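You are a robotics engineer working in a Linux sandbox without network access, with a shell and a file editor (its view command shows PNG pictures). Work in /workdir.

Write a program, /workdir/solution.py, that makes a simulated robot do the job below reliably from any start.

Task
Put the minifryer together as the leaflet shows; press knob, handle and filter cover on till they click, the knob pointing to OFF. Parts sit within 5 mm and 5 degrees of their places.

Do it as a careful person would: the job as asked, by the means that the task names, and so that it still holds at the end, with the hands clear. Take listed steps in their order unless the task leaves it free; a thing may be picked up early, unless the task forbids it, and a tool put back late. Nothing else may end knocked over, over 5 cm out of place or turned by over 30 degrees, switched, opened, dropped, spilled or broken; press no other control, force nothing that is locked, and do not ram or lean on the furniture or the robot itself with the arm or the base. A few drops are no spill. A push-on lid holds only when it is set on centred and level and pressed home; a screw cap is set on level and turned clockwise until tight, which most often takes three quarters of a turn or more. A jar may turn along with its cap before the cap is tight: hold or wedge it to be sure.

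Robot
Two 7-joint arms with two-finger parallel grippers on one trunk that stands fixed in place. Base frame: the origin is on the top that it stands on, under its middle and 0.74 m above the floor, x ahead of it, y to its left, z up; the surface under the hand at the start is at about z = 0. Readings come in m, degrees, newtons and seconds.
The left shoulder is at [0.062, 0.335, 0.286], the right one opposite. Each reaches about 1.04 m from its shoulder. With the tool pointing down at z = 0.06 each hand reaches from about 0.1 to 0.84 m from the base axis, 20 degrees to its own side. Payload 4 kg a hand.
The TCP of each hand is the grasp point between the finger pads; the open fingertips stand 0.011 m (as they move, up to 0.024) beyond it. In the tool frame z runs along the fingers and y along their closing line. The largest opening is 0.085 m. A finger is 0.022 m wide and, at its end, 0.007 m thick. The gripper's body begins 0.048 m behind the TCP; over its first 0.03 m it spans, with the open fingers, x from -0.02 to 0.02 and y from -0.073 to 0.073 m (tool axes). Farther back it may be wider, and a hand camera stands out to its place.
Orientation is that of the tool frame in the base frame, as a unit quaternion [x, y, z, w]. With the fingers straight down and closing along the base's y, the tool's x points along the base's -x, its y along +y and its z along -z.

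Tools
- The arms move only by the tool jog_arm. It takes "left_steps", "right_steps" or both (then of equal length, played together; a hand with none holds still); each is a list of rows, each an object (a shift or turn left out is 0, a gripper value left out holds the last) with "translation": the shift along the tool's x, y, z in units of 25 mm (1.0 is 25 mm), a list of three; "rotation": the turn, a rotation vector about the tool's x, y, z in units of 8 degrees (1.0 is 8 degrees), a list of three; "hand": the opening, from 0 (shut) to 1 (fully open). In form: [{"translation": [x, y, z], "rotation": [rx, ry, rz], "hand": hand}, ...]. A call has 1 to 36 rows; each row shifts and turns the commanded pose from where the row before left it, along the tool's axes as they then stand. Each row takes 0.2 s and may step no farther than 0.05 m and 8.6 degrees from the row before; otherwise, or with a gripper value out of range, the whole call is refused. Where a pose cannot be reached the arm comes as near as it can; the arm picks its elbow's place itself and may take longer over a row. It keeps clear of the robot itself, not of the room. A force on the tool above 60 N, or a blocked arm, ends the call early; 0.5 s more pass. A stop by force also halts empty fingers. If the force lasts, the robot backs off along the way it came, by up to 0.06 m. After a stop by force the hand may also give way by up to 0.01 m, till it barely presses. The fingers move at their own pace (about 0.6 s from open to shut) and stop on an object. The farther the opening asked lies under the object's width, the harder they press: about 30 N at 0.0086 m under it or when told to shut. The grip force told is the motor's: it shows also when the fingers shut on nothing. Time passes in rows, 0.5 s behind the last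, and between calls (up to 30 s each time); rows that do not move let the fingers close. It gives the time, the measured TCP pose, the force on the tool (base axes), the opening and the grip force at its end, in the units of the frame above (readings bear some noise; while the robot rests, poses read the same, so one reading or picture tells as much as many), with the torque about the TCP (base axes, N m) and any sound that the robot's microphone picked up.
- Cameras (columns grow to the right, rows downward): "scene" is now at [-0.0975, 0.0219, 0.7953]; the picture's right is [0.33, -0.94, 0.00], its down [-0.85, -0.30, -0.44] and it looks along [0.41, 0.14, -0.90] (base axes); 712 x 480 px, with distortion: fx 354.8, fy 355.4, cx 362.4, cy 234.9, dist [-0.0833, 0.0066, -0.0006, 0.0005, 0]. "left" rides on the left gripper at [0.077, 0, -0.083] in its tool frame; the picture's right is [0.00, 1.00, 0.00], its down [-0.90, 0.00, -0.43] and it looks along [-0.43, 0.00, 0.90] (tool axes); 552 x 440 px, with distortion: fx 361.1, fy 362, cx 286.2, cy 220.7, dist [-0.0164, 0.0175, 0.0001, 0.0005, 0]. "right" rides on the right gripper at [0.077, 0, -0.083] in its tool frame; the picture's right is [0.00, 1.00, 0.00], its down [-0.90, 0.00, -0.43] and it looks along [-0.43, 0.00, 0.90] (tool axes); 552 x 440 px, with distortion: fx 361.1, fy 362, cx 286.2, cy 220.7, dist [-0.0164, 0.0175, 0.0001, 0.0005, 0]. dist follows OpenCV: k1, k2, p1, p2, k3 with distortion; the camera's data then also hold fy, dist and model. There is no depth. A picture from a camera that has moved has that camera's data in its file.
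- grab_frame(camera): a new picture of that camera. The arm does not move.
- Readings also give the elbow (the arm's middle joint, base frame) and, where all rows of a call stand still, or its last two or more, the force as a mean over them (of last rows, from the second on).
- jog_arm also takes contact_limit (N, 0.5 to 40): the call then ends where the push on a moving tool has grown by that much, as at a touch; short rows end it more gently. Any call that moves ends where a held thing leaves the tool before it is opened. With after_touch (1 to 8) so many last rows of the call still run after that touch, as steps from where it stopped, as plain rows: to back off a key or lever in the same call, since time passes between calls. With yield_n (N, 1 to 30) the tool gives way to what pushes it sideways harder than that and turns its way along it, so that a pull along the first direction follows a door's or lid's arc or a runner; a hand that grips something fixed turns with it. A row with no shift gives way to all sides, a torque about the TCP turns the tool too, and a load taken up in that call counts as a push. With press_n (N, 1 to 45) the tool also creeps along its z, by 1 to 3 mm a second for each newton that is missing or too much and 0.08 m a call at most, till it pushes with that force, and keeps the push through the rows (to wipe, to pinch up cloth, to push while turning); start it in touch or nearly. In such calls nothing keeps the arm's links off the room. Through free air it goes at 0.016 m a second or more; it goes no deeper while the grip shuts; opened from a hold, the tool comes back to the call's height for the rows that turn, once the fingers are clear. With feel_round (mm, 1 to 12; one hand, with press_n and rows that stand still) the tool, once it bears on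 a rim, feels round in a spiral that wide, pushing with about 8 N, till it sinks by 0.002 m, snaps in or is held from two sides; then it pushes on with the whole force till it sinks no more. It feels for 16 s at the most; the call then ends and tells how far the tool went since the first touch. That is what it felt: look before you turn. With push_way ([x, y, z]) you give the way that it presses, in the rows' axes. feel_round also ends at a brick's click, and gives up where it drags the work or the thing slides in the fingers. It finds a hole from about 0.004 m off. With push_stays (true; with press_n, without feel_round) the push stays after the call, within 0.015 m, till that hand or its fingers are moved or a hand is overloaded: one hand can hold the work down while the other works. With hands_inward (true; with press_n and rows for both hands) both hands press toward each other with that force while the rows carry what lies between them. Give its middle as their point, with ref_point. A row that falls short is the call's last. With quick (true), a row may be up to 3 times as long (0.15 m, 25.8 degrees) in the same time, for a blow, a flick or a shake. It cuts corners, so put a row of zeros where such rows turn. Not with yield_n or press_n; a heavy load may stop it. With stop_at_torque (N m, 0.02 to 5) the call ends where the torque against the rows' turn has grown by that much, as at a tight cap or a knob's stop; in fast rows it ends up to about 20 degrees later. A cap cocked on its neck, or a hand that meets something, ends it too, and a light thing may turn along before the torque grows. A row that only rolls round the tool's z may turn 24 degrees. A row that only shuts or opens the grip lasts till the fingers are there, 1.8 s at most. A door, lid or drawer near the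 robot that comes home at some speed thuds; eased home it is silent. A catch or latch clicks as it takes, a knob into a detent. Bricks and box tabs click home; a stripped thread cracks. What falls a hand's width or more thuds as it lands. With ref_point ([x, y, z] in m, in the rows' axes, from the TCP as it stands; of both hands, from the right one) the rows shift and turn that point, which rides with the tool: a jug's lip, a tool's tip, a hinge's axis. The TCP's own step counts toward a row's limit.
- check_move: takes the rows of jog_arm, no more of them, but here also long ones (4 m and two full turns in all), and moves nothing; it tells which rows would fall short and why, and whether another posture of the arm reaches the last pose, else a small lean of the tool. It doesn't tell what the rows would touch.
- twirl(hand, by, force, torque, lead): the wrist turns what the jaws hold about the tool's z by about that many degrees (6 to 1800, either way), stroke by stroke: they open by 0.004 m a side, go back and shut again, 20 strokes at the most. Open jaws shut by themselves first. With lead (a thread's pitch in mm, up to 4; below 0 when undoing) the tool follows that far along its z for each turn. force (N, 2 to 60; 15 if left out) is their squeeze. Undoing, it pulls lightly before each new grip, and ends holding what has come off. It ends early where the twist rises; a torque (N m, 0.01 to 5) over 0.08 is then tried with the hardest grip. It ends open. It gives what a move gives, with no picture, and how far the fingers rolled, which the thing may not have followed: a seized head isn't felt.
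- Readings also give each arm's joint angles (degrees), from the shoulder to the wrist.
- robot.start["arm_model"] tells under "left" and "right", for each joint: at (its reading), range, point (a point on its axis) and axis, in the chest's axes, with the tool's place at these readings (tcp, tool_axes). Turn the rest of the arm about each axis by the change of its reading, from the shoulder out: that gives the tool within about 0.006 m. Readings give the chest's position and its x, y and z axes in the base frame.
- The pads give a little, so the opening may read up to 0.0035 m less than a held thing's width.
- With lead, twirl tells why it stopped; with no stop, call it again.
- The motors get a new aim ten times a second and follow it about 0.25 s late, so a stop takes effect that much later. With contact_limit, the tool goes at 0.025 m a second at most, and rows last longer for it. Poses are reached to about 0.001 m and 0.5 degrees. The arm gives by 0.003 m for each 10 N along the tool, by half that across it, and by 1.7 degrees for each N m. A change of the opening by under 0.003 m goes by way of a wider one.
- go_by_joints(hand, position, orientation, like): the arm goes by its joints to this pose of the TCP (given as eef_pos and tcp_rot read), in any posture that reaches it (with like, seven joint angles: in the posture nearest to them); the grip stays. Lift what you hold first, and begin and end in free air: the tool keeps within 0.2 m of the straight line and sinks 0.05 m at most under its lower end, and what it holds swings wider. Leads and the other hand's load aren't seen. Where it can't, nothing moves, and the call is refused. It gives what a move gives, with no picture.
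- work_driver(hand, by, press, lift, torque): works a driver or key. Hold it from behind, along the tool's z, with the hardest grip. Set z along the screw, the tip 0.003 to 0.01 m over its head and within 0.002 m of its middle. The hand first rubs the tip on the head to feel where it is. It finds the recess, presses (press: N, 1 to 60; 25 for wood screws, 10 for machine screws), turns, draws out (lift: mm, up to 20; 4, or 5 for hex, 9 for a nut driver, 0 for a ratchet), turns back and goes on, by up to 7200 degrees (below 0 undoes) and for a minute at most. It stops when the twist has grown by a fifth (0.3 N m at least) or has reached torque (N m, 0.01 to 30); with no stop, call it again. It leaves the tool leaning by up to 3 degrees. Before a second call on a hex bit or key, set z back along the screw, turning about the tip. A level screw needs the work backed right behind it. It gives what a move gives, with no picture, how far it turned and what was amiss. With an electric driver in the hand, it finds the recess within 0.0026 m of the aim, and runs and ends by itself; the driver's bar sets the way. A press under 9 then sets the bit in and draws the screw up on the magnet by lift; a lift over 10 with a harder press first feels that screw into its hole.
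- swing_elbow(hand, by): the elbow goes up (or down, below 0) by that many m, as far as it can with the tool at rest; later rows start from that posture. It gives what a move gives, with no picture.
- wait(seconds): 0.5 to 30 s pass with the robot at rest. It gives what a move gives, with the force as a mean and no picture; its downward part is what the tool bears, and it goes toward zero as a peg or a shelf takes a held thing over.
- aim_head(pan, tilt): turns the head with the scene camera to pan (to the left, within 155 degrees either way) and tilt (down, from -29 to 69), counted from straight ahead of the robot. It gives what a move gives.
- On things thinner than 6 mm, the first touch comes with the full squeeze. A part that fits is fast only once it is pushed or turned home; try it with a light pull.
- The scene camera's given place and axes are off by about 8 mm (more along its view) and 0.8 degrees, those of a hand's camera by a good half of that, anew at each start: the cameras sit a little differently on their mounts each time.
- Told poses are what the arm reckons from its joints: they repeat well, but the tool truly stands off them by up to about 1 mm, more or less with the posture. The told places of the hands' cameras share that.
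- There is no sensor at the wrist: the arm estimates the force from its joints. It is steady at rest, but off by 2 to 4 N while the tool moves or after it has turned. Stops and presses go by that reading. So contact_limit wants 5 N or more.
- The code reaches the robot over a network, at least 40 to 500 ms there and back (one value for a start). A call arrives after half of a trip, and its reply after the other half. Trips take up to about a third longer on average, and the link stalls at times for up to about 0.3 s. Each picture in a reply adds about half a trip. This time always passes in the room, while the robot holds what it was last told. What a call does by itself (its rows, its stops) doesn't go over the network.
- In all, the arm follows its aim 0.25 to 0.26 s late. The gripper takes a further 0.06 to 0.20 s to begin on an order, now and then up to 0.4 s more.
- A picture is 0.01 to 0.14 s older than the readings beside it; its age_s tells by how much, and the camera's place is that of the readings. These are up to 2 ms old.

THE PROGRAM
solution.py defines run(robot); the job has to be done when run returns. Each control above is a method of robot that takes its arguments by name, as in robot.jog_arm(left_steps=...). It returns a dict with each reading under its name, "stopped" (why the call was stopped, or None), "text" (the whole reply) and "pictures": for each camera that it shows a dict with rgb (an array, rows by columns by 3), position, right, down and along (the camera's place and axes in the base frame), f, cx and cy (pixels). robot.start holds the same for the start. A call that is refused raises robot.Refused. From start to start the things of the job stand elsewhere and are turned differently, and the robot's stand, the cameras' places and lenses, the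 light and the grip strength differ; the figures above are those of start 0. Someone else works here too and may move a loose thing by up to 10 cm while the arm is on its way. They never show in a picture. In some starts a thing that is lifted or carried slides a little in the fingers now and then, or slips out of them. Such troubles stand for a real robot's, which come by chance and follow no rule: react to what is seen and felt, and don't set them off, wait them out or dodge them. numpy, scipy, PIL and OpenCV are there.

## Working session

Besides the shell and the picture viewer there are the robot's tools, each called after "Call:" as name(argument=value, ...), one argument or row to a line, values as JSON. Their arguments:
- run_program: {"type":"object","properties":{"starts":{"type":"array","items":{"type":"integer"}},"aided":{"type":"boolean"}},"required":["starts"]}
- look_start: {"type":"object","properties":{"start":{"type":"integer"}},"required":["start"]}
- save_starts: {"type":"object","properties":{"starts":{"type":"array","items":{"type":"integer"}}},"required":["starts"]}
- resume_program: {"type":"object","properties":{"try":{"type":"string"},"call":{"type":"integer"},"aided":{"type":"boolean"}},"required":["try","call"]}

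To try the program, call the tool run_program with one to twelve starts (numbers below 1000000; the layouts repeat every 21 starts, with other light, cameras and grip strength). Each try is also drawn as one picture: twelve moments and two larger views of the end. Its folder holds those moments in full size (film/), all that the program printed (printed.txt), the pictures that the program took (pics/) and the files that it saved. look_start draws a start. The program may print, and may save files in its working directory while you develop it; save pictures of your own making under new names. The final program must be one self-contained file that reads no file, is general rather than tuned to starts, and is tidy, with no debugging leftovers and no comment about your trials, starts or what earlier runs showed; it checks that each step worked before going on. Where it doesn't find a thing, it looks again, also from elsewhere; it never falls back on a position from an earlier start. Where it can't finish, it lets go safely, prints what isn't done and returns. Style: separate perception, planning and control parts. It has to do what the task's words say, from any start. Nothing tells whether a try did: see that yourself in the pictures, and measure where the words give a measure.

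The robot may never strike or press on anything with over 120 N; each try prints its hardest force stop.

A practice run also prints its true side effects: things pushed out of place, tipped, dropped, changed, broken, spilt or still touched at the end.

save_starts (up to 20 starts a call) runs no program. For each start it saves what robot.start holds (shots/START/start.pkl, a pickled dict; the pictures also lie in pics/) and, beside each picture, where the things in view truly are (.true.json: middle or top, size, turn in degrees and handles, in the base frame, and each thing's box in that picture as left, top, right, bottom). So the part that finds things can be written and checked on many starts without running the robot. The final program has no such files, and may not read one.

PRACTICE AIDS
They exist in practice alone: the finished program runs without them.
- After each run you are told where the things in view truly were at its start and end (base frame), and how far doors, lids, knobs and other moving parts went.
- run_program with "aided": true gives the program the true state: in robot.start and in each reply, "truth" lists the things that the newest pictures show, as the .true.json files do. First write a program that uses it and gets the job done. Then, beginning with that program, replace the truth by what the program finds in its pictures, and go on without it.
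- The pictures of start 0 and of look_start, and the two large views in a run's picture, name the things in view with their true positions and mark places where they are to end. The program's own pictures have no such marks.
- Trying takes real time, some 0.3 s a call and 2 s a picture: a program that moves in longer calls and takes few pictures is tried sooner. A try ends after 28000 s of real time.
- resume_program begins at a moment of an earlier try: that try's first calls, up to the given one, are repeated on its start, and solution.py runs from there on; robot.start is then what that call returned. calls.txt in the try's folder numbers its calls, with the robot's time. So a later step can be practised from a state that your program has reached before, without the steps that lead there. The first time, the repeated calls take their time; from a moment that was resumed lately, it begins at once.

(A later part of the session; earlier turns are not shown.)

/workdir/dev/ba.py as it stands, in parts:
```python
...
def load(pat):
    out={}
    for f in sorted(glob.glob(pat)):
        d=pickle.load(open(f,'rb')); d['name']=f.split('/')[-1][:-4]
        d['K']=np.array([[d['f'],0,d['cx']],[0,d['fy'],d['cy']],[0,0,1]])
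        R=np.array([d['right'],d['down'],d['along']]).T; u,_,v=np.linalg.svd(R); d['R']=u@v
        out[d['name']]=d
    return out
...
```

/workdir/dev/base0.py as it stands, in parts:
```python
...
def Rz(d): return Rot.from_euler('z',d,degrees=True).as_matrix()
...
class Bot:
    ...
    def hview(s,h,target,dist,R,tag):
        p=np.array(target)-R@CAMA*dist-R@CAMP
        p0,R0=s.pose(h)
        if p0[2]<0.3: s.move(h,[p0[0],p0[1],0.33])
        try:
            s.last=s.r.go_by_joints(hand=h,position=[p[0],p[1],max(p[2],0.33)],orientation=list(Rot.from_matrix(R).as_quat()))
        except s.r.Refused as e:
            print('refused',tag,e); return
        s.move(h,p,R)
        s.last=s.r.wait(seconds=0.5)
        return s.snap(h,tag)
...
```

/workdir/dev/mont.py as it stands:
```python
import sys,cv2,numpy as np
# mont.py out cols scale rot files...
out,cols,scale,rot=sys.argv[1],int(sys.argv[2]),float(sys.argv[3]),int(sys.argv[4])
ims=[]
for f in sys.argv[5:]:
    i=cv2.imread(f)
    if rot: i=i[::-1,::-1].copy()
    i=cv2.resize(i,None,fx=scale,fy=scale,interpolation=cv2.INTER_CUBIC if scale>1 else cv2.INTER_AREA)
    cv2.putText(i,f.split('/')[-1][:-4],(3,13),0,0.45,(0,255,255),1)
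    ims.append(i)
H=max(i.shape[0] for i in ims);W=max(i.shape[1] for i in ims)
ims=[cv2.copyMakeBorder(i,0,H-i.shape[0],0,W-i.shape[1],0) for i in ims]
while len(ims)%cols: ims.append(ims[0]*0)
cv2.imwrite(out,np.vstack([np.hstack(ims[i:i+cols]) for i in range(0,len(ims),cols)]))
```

View /tmp/a.png

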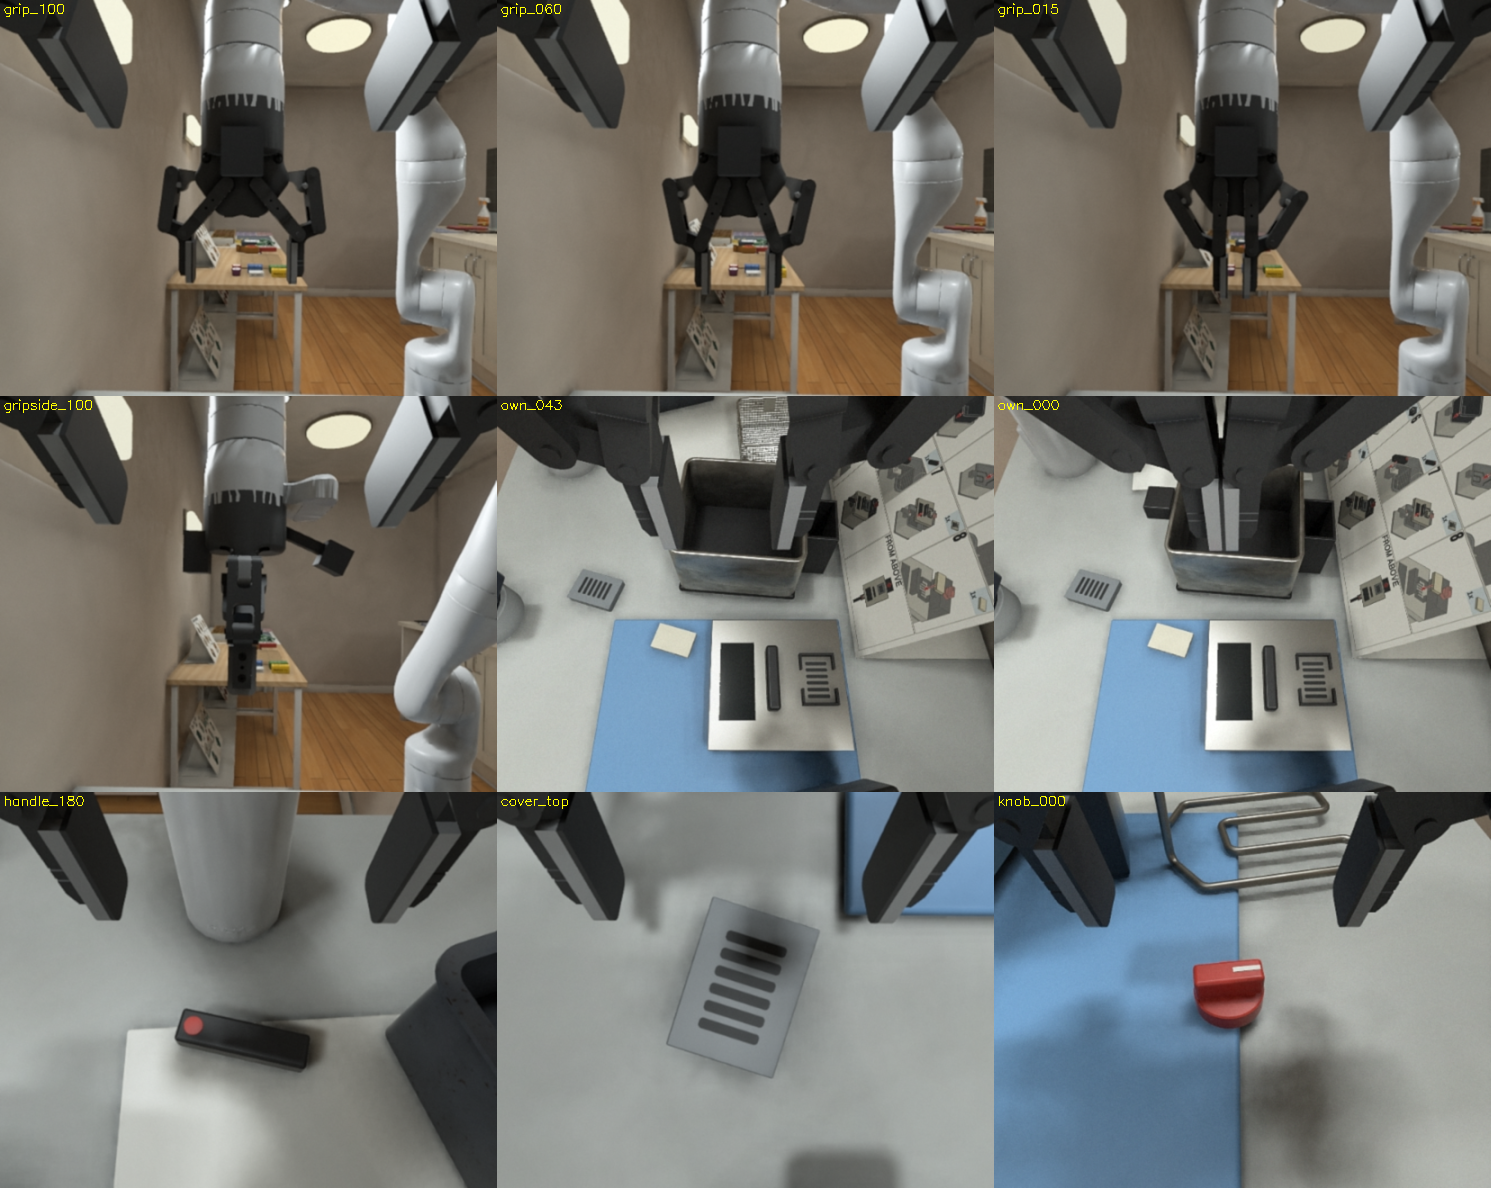

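View /tmp/b.png

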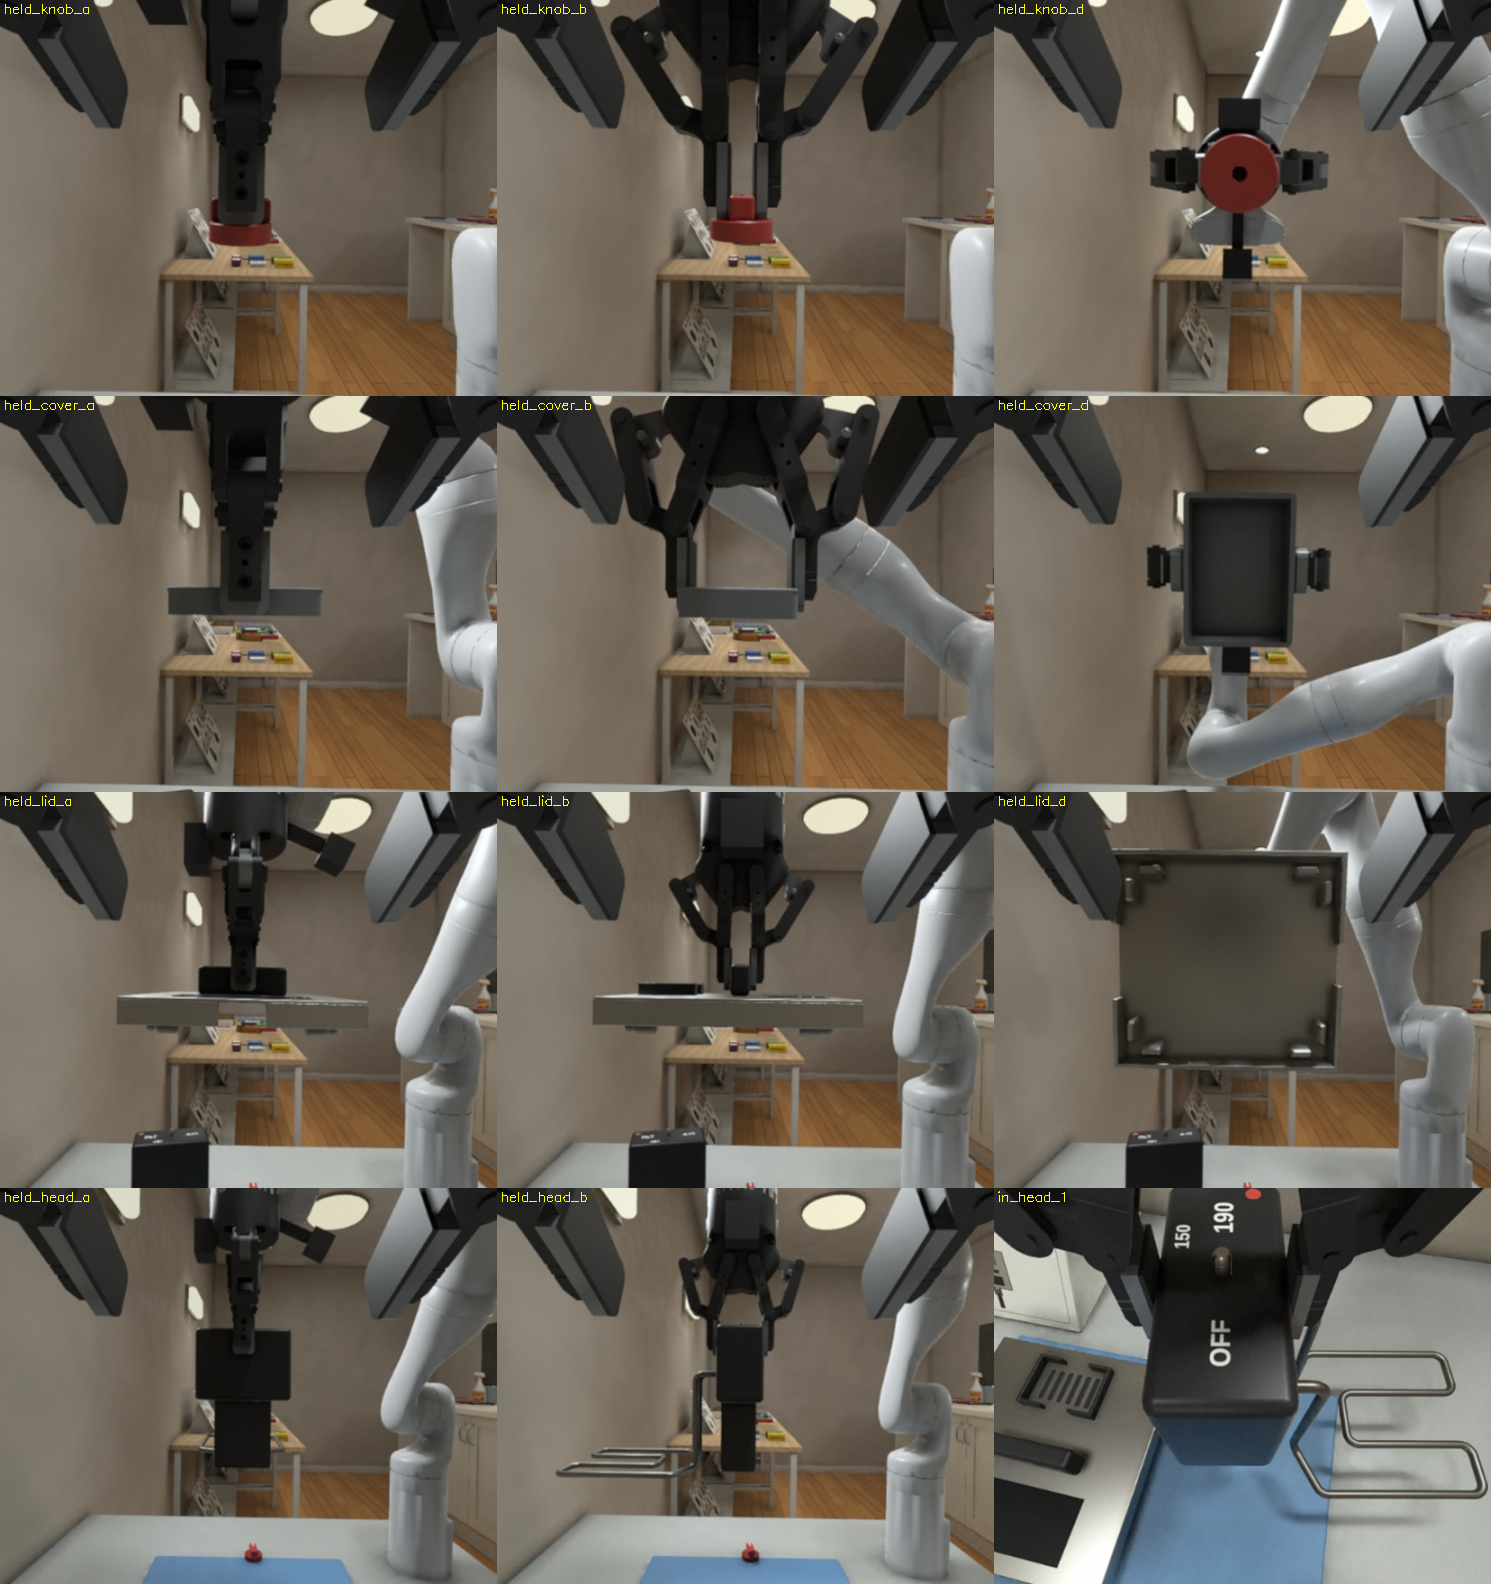

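View /tmp/c.png

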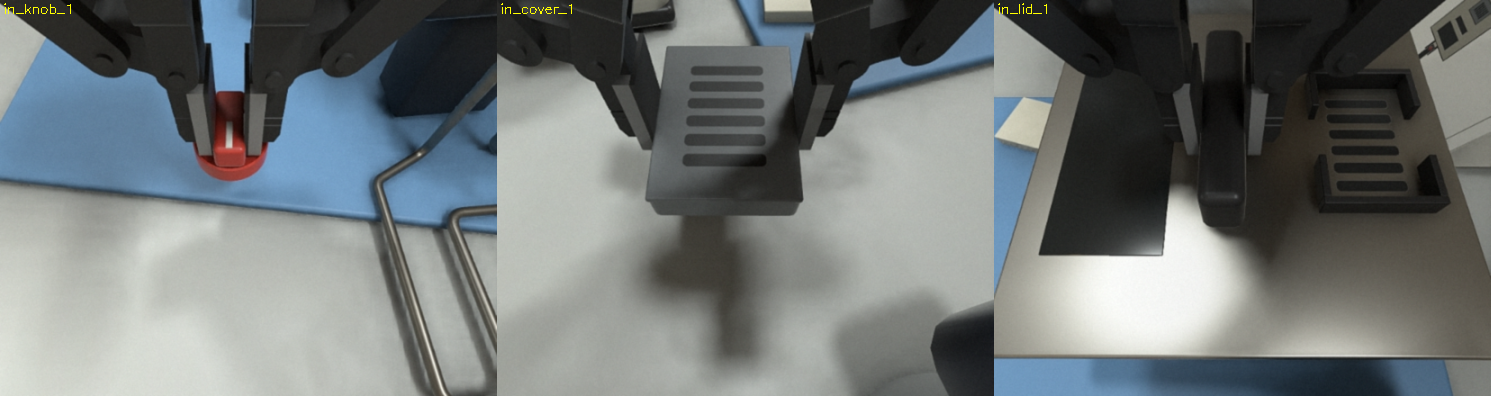

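```bash
cd /workdir
cat > dev/ortho.py <<'E'
import sys; sys.path.insert(0,'/workdir/dev')
from ba import *
from base0 import Rz,Rx,Ry
V={**load('/workdir/runs/004_start7/v/*.pkl'),**load('/workdir/runs/005_start7/v/*.pkl')}
cal=pickle.load(open('/workdir/runs/004_start7/cal.pkl','rb'))
for d in V.values():
    x=cal[d['hand']]; d['p']=d['position']+d['R']@x[:3]; d['Rc']=d['R']@Rot.from_rotvec(x[3:6]).as_matrix()
POSE={'housing':([.392,.118,0],-95),'pan':([.239,.54,.008],109),'head':([.489,-.317,.008],12),'basket':([.447,.386,.008],-176),'lid':([.435,-.101,.008],-90),'filter':([.29,-.041,.008],164),'knob':([.355,-.331,.008],97),'handle':([.202,.34,.008],168),'cover':([.159,.043,0],163)}
def proj(d,P):
    Q=(P-d['p'])@d['Rc']
    return cv2.projectPoints(Q.reshape(-1,1,3),np.zeros(3),np.zeros(3),d['K'],d['dist'])[0][:,0]
def ortho(d,o,R,ax,c,u,v,s=3,gam=0.6,g=10):
    U,W=np.meshgrid(np.arange(u[0],u[1],1/s),np.arange(v[1],v[0],-1/s))
    P=np.zeros(U.shape+(3,)); a,b=[i for i in range(3) if i!=ax]; P[...,a]=U;P[...,b]=W;P[...,ax]=c
    Q=((P.reshape(-1,3)/1000@R.T+o)-d['p'])@d['Rc']; x=Q[:,:2]/Q[:,2:]; r2=(x**2).sum(1,keepdims=True); x=x*(1+d['dist'][0]*r2+d['dist'][1]*r2**2)
    q=(x*[d['f'],d['fy']]+[d['cx'],d['cy']]).reshape(U.shape+(2,)).astype('f4')
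    im=cv2.remap((255*(d['rgb'][:,:,::-1]/255)**gam).astype('u1'),q,None,cv2.INTER_CUBIC)
    ov=im.copy()
    for k in range(-300,300,g):
        cv2.line(ov,(int((k-u[0])*s),0),(int((k-u[0])*s),9999),(0,255,0),1); cv2.line(ov,(0,int((v[1]-k)*s)),(9999,int((v[1]-k)*s)),(0,255,0),1)
    im=cv2.addWeighted(im,.85,ov,.15,0)
    for k in range(-300,300,2*g):
        cv2.putText(im,str(k),(int((k-u[0])*s)+1,10),0,.35,(0,0,255)); cv2.putText(im,str(k),(0,int((v[1]-k)*s)-1),0,.35,(0,0,255))
    return im
def po(view,part,*a,**k): return ortho(V[view],np.array(POSE[part][0]),Rz(POSE[part][1]),*a,**k)
def tri(part,obs):
    A=np.zeros((3,3));b=np.zeros(3)
    for n,(x,y) in obs.items():
        d=V[n]; r=d['Rc']@np.r_[cv2.undistortPoints(np.array([[[551.-x,439.-y]]]),d['K'],d['dist'])[0,0],1]; r/=np.linalg.norm(r)
        M=np.eye(3)-np.outer(r,r);A+=M;b+=M@d['p']
    return (Rz(POSE[part][1]).T@(np.linalg.solve(A,b)-POSE[part][0])*1000).round(1)
def sheet(f,rows):
    rr=[]
    for r in rows:
        H=max(i.shape[0] for i in r); rr.append(np.hstack([cv2.copyMakeBorder(i,0,H-i.shape[0],0,2,0) for i in r]))
    W=max(i.shape[1] for i in rr); cv2.imwrite(f,np.vstack([cv2.copyMakeBorder(i,0,2,0,W-i.shape[1],0) for i in rr]))
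E
cat > /tmp/a.py <<'E'
import sys; sys.path.insert(0,'/workdir/dev')
from ortho import *
print('block',tri('housing',{'housing_top':(231,376),'housing_060':(103,213),'housing_180':(302,80)}))
print('socket',tri('housing',{'housing_top':(247,57),'housing_120':(430,256),'housing_180':(306,370)}))
print('socket bottom',tri('housing',{'housing_120':(362,350),'housing_180':(211,382)}))
print('basket rim',tri('basket',{'basket_top':(402,294),'basket_000':(418,279),'basket_060':(266,358),'basket_120':(128,271)}))
print('bracket tip',tri('basket',{'basket_top':(125,239),'basket_000':(124,193),'basket_060':(194,111),'basket_120':(308,89)}))
print('stud',tri('basket',{'basket_top':(139,220),'basket_000':(143,165),'basket_060':(212,104),'basket_120':(322,93)}))
print('lamp',tri('head',{'head_top':(151,174),'head_000':(167,128),'head_060':(248,93),'head_120':(341,112),'head_240':(281,269)}))
print('shaft',tri('head',{'head_top':(142,239),'head_000':(148,157),'head_060':(200,98),'head_120':(294,83),'head_240':(347,234)}))
for a,b in (((343,150),(374,298)),((347,177),(356,316)),((270,197),(288,260)),((275,230),(261,280)),((357,217),(321,349)),((361,246),(296,373)),((263,268),(216,287)),((242,168),(298,228)),((243,245),(228,259))):
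    print('wire',tri('head',{'head_top':a,'head_060':b}))
print('lid corner',tri('lid',{'lid_top':(151,335),'lid_000':(117,331),'lid_120':(224,107)}))
S=np.array([0.38,-0.1,0.38])
sheet('/tmp/a.png',[[po('housing_top','housing',2,122,(-95,95),(-140,140),s=2.5),po('pan_top','pan',2,100,(-95,95),(-100,100),s=2.5,gam=.4),po('basket_top','basket',2,52,(-75,75),(-105,105),s=3)],[po('lid_top','lid',2,26,(-95,95),(-100,100),s=3),po('head_top','head',2,148,(-60,60),(35,110),s=4),po('cover_top','cover',2,13,(-45,45),(-35,35),s=5)]])
sheet('/tmp/b.png',[[ortho(V['held_head_a'],S,np.eye(3),1,20,(-70,70),(-160,20)),ortho(V['held_head_b'],S,np.eye(3),1,25,(-40,190),(-160,20)),ortho(V['held_knob_b'],S,np.eye(3),1,0,(-30,30),(-40,30),s=6)],[ortho(V['grip_100'],S,np.eye(3),1,0,(-90,90),(-30,170),s=2.5),ortho(V['grip_043'],S,np.eye(3),1,0,(-90,90),(-30,170),s=2.5),ortho(V['gripside_100'],S,np.eye(3),1,0,(-120,70),(-30,170),s=2.5)]])
E
python3 /tmp/a.py
```

```text
block [ -18.9 -129.7  124.4]
socket [-35.1 131.3  99.2]
socket bottom [ 37.2 134.1  15.1]
basket rim [62.2 88.3 60. ]
bracket tip [ 12.1 -91.7  91. ]
stud [ -0.4 -79.6 100.9]
lamp [ 42.   65.9 146.9]
shaft [  1.3  77.5 154. ]
wire [ 51.4 -96.6   2.7]
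wire [ 23.6 -95.8   2.7]
wire [ 19.8 -11.7   4.2]
wire [-15.1  -9.7   2.4]
wire [-21.  -96.    3.1]
wire [-51.1 -94.8   1.9]
wire [-52.2  11.6   4.8]
wire [55.9 10.5  5. ]
wire [-24.5  27.3   7.5]
lid corner [-83.6 -88.6  26.6]
```

View /tmp/a.png

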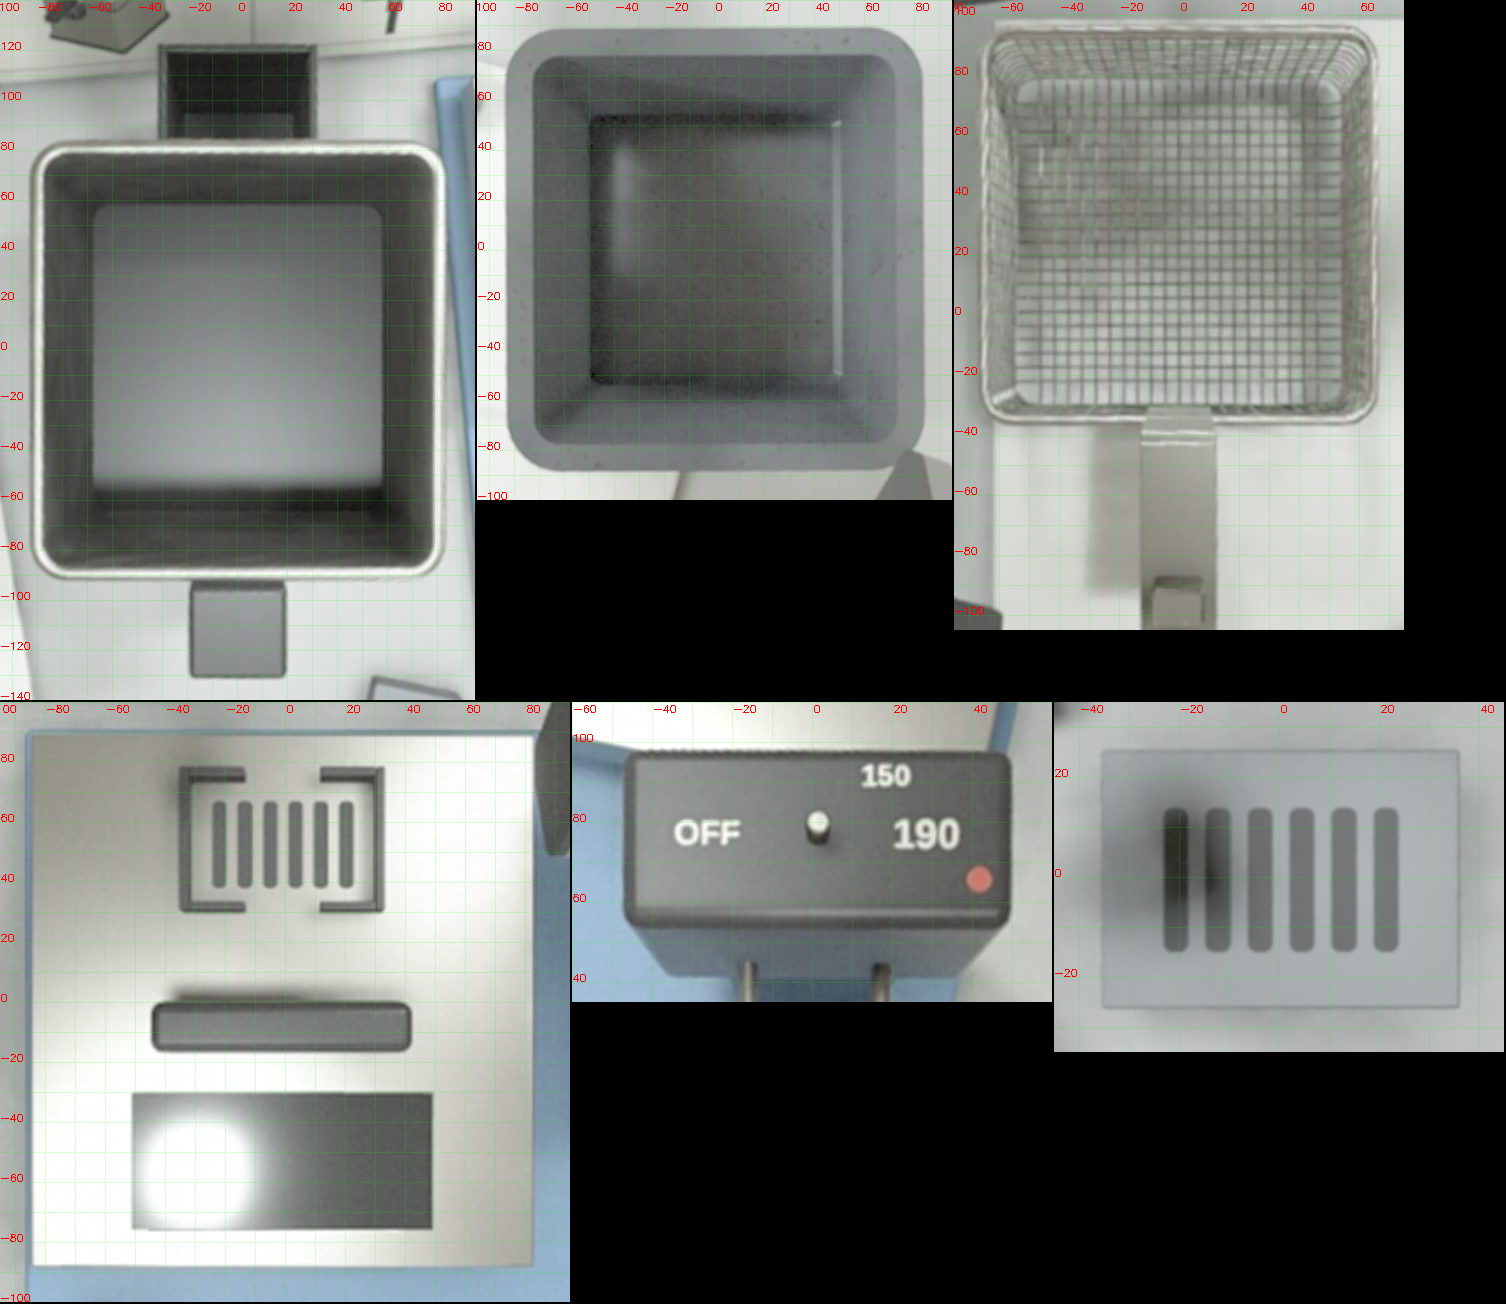

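View /tmp/b.png

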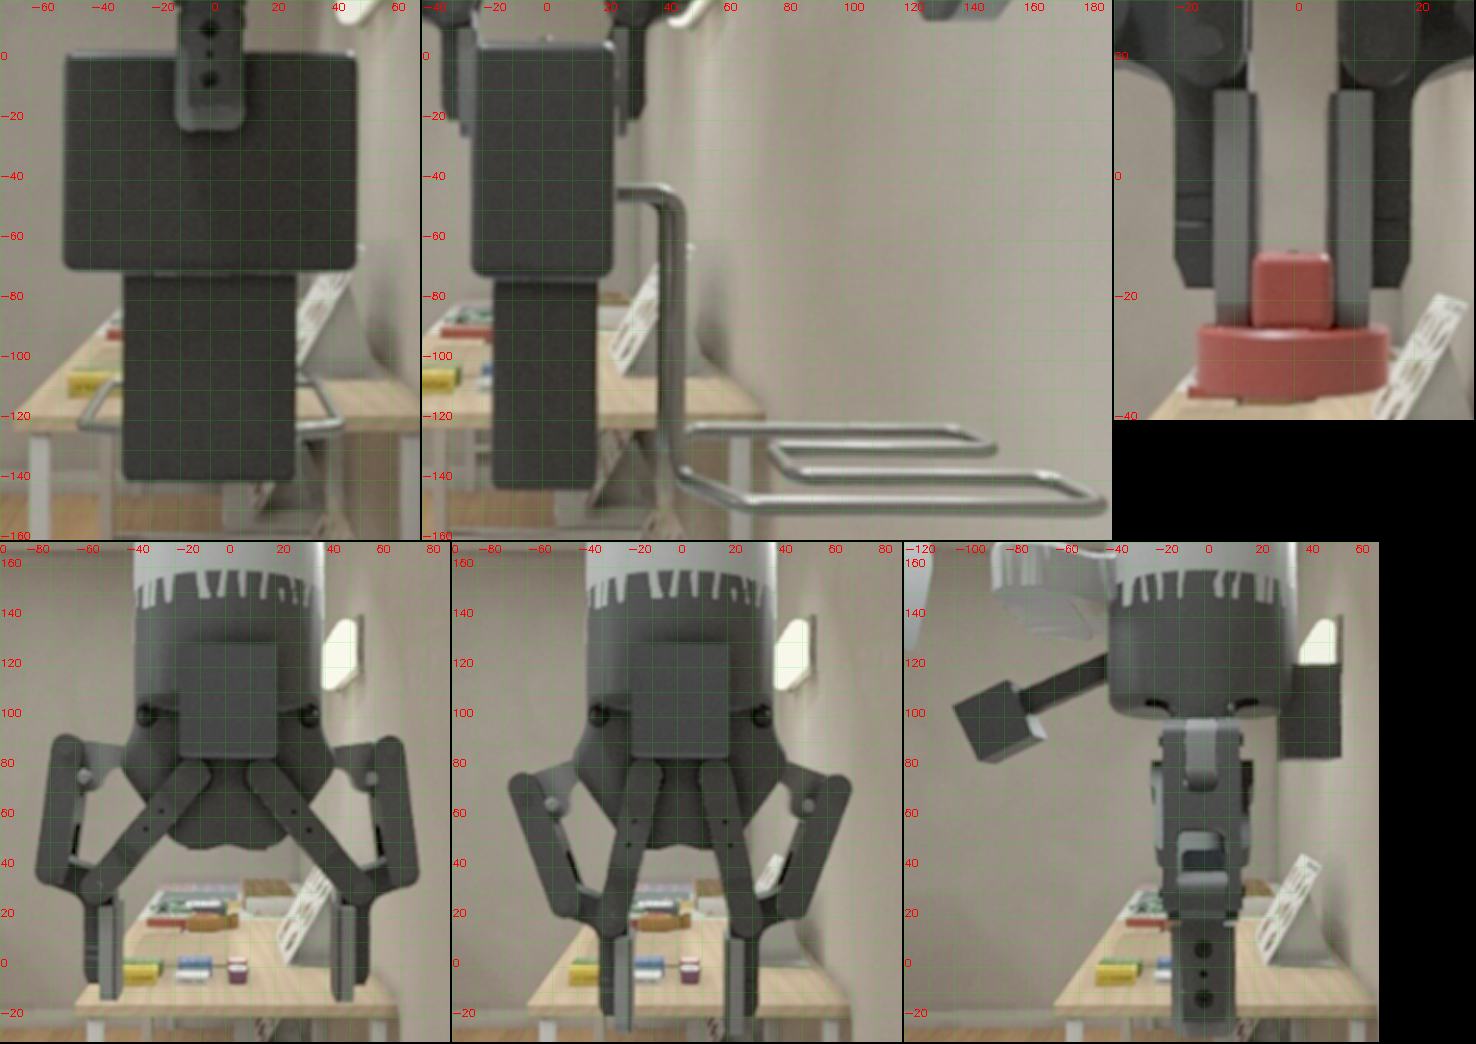

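```bash
cd /workdir; cat > /tmp/a.py <<'E'
import sys; sys.path.insert(0,'/workdir/dev')
from ortho import *
np.set_printoptions(suppress=True,linewidth=200)
from base0 import *
for h in ('left','right'):
    vs=[d for d in V.values() if d['hand']==h]
    o=np.array([d['tool'][1].T@(d['position']-d['tool'][0]) for d in vs]); r=Rot.from_matrix([d['tool'][1].T@d['R'] for d in vs])
    print(h,o.mean(0),o.std(0),r.mean().as_matrix().round(4),np.degrees((r.mean().inv()*r).as_rotvec().std(0)))
    for d in vs[::4]:
        print(d['name'].ljust(14),d['tool'][0],(1000*(d['position']-d['tool'][0]-d['tool'][1]@[0.0768,0,-0.083])).round(1),np.degrees(Rot.from_matrix(d['R']@r.mean().as_matrix().T@d['tool'][1].T).as_rotvec()).round(2))
E
python3 /tmp/a.py
```

```text
left [ 0.07702203  0.00000828 -0.0825912 ] [0.00027683 0.00018957 0.00013291] [[-0.0002 -0.9025 -0.4307]
 [ 1.     -0.0003  0.    ]
 [-0.0001 -0.4307  0.9025]] [0.05382431 0.04619045 0.06005503]
basket_000     [0.3665 0.3852 0.2047] [ 0.  -0.1 -0.3] [0.08 0.01 0.03]
basket_240     [0.4728 0.4314 0.2167] [-0.   0.1 -0.3] [-0.05 -0.05  0.1 ]
housing_060    [0.3318 0.0156 0.2728] [ 0.2 -0.1 -0.4] [-0.06 -0.01  0.02]
housing_300    [0.3334 0.2205 0.2724] [-0.1 -0.3 -0.4] [-0.03  0.02 -0.03]
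pan_120        [0.2725 0.4809 0.2508] [-0.1 -0.3 -0.5] [-0.05 -0.07  0.06]
pan_top        [0.2721 0.5396 0.2601] [ 0.2 -0.2 -0.4] [-0.02  0.08 -0.04]
cover_300      [0.1622 0.0346 0.0691] [ 0.2  0.2 -0.2] [-0.   -0.02  0.06]
grip_043       [0.3797 0.092  0.4831] [ 0.1 -0.2 -0.6] [-0.08 -0.09 -0.01]
gripside_000   [0.3797 0.092  0.4831] [ 0.1 -0.2 -0.6] [-0.08 -0.09 -0.01]
handle_230     [0.1977 0.3336 0.1689] [ 0.1 -0.5 -0.3] [-0.01 -0.13 -0.08]
held_cover_c   [ 0.3798 -0.029   0.4034] [ 0.2 -0.3 -0.4] [-0.   -0.01 -0.07]
held_knob_a    [ 0.3799 -0.0385  0.4034] [ 0.2 -0.1 -0.5] [0.04 0.03 0.02]
held_lid_a     [0.3795 0.092  0.3936] [-0.1 -0.1 -0.6] [ 0.05  0.02 -0.  ]
right [ 0.07675965  0.00010641 -0.08343447] [0.00043433 0.00039981 0.00012761] [[ 0.0003 -0.9026 -0.4304]
 [ 1.      0.0003  0.0002]
 [-0.     -0.4304  0.9026]] [0.04843823 0.04626709 0.04660362]
filter_000     [ 0.2865 -0.0415  0.0834] [0.3 0.7 0.8] [-0.02  0.04  0.01]
filter_240     [ 0.2911 -0.0397  0.084 ] [0.1 1.  0.4] [-0.07 -0.08  0.06]
head_060       [ 0.4385 -0.4025  0.2528] [0.2 0.5 0.3] [-0.04 -0.05  0.03]
head_300       [ 0.4392 -0.2312  0.2531] [-0.1  0.3  0.4] [0.07 0.02 0.05]
lid_120        [ 0.4576 -0.1426  0.1815] [-0.   0.5  0.6] [ 0.03 -0.14 -0.02]
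lid_top        [ 0.4686 -0.1004  0.1865] [-0.1  0.7  0.4] [-0.06 -0.02  0.09]
in_head_1      [ 0.4734 -0.2443  0.2002] [0.2 0.6 0.5] [-0.04 -0.    0.09]
in_lid_1       [ 0.4194 -0.101   0.1113] [0.1 0.5 0.6] [-0.1  -0.05 -0.04]
knob_top       [ 0.3881 -0.3316  0.0505] [-0.   0.6  0.7] [-0.06 -0.02 -0.09]
own_060        [ 0.3803 -0.0999  0.38  ] [0.2 0.4 0.4] [ 0.02 -0.03  0.01]
```

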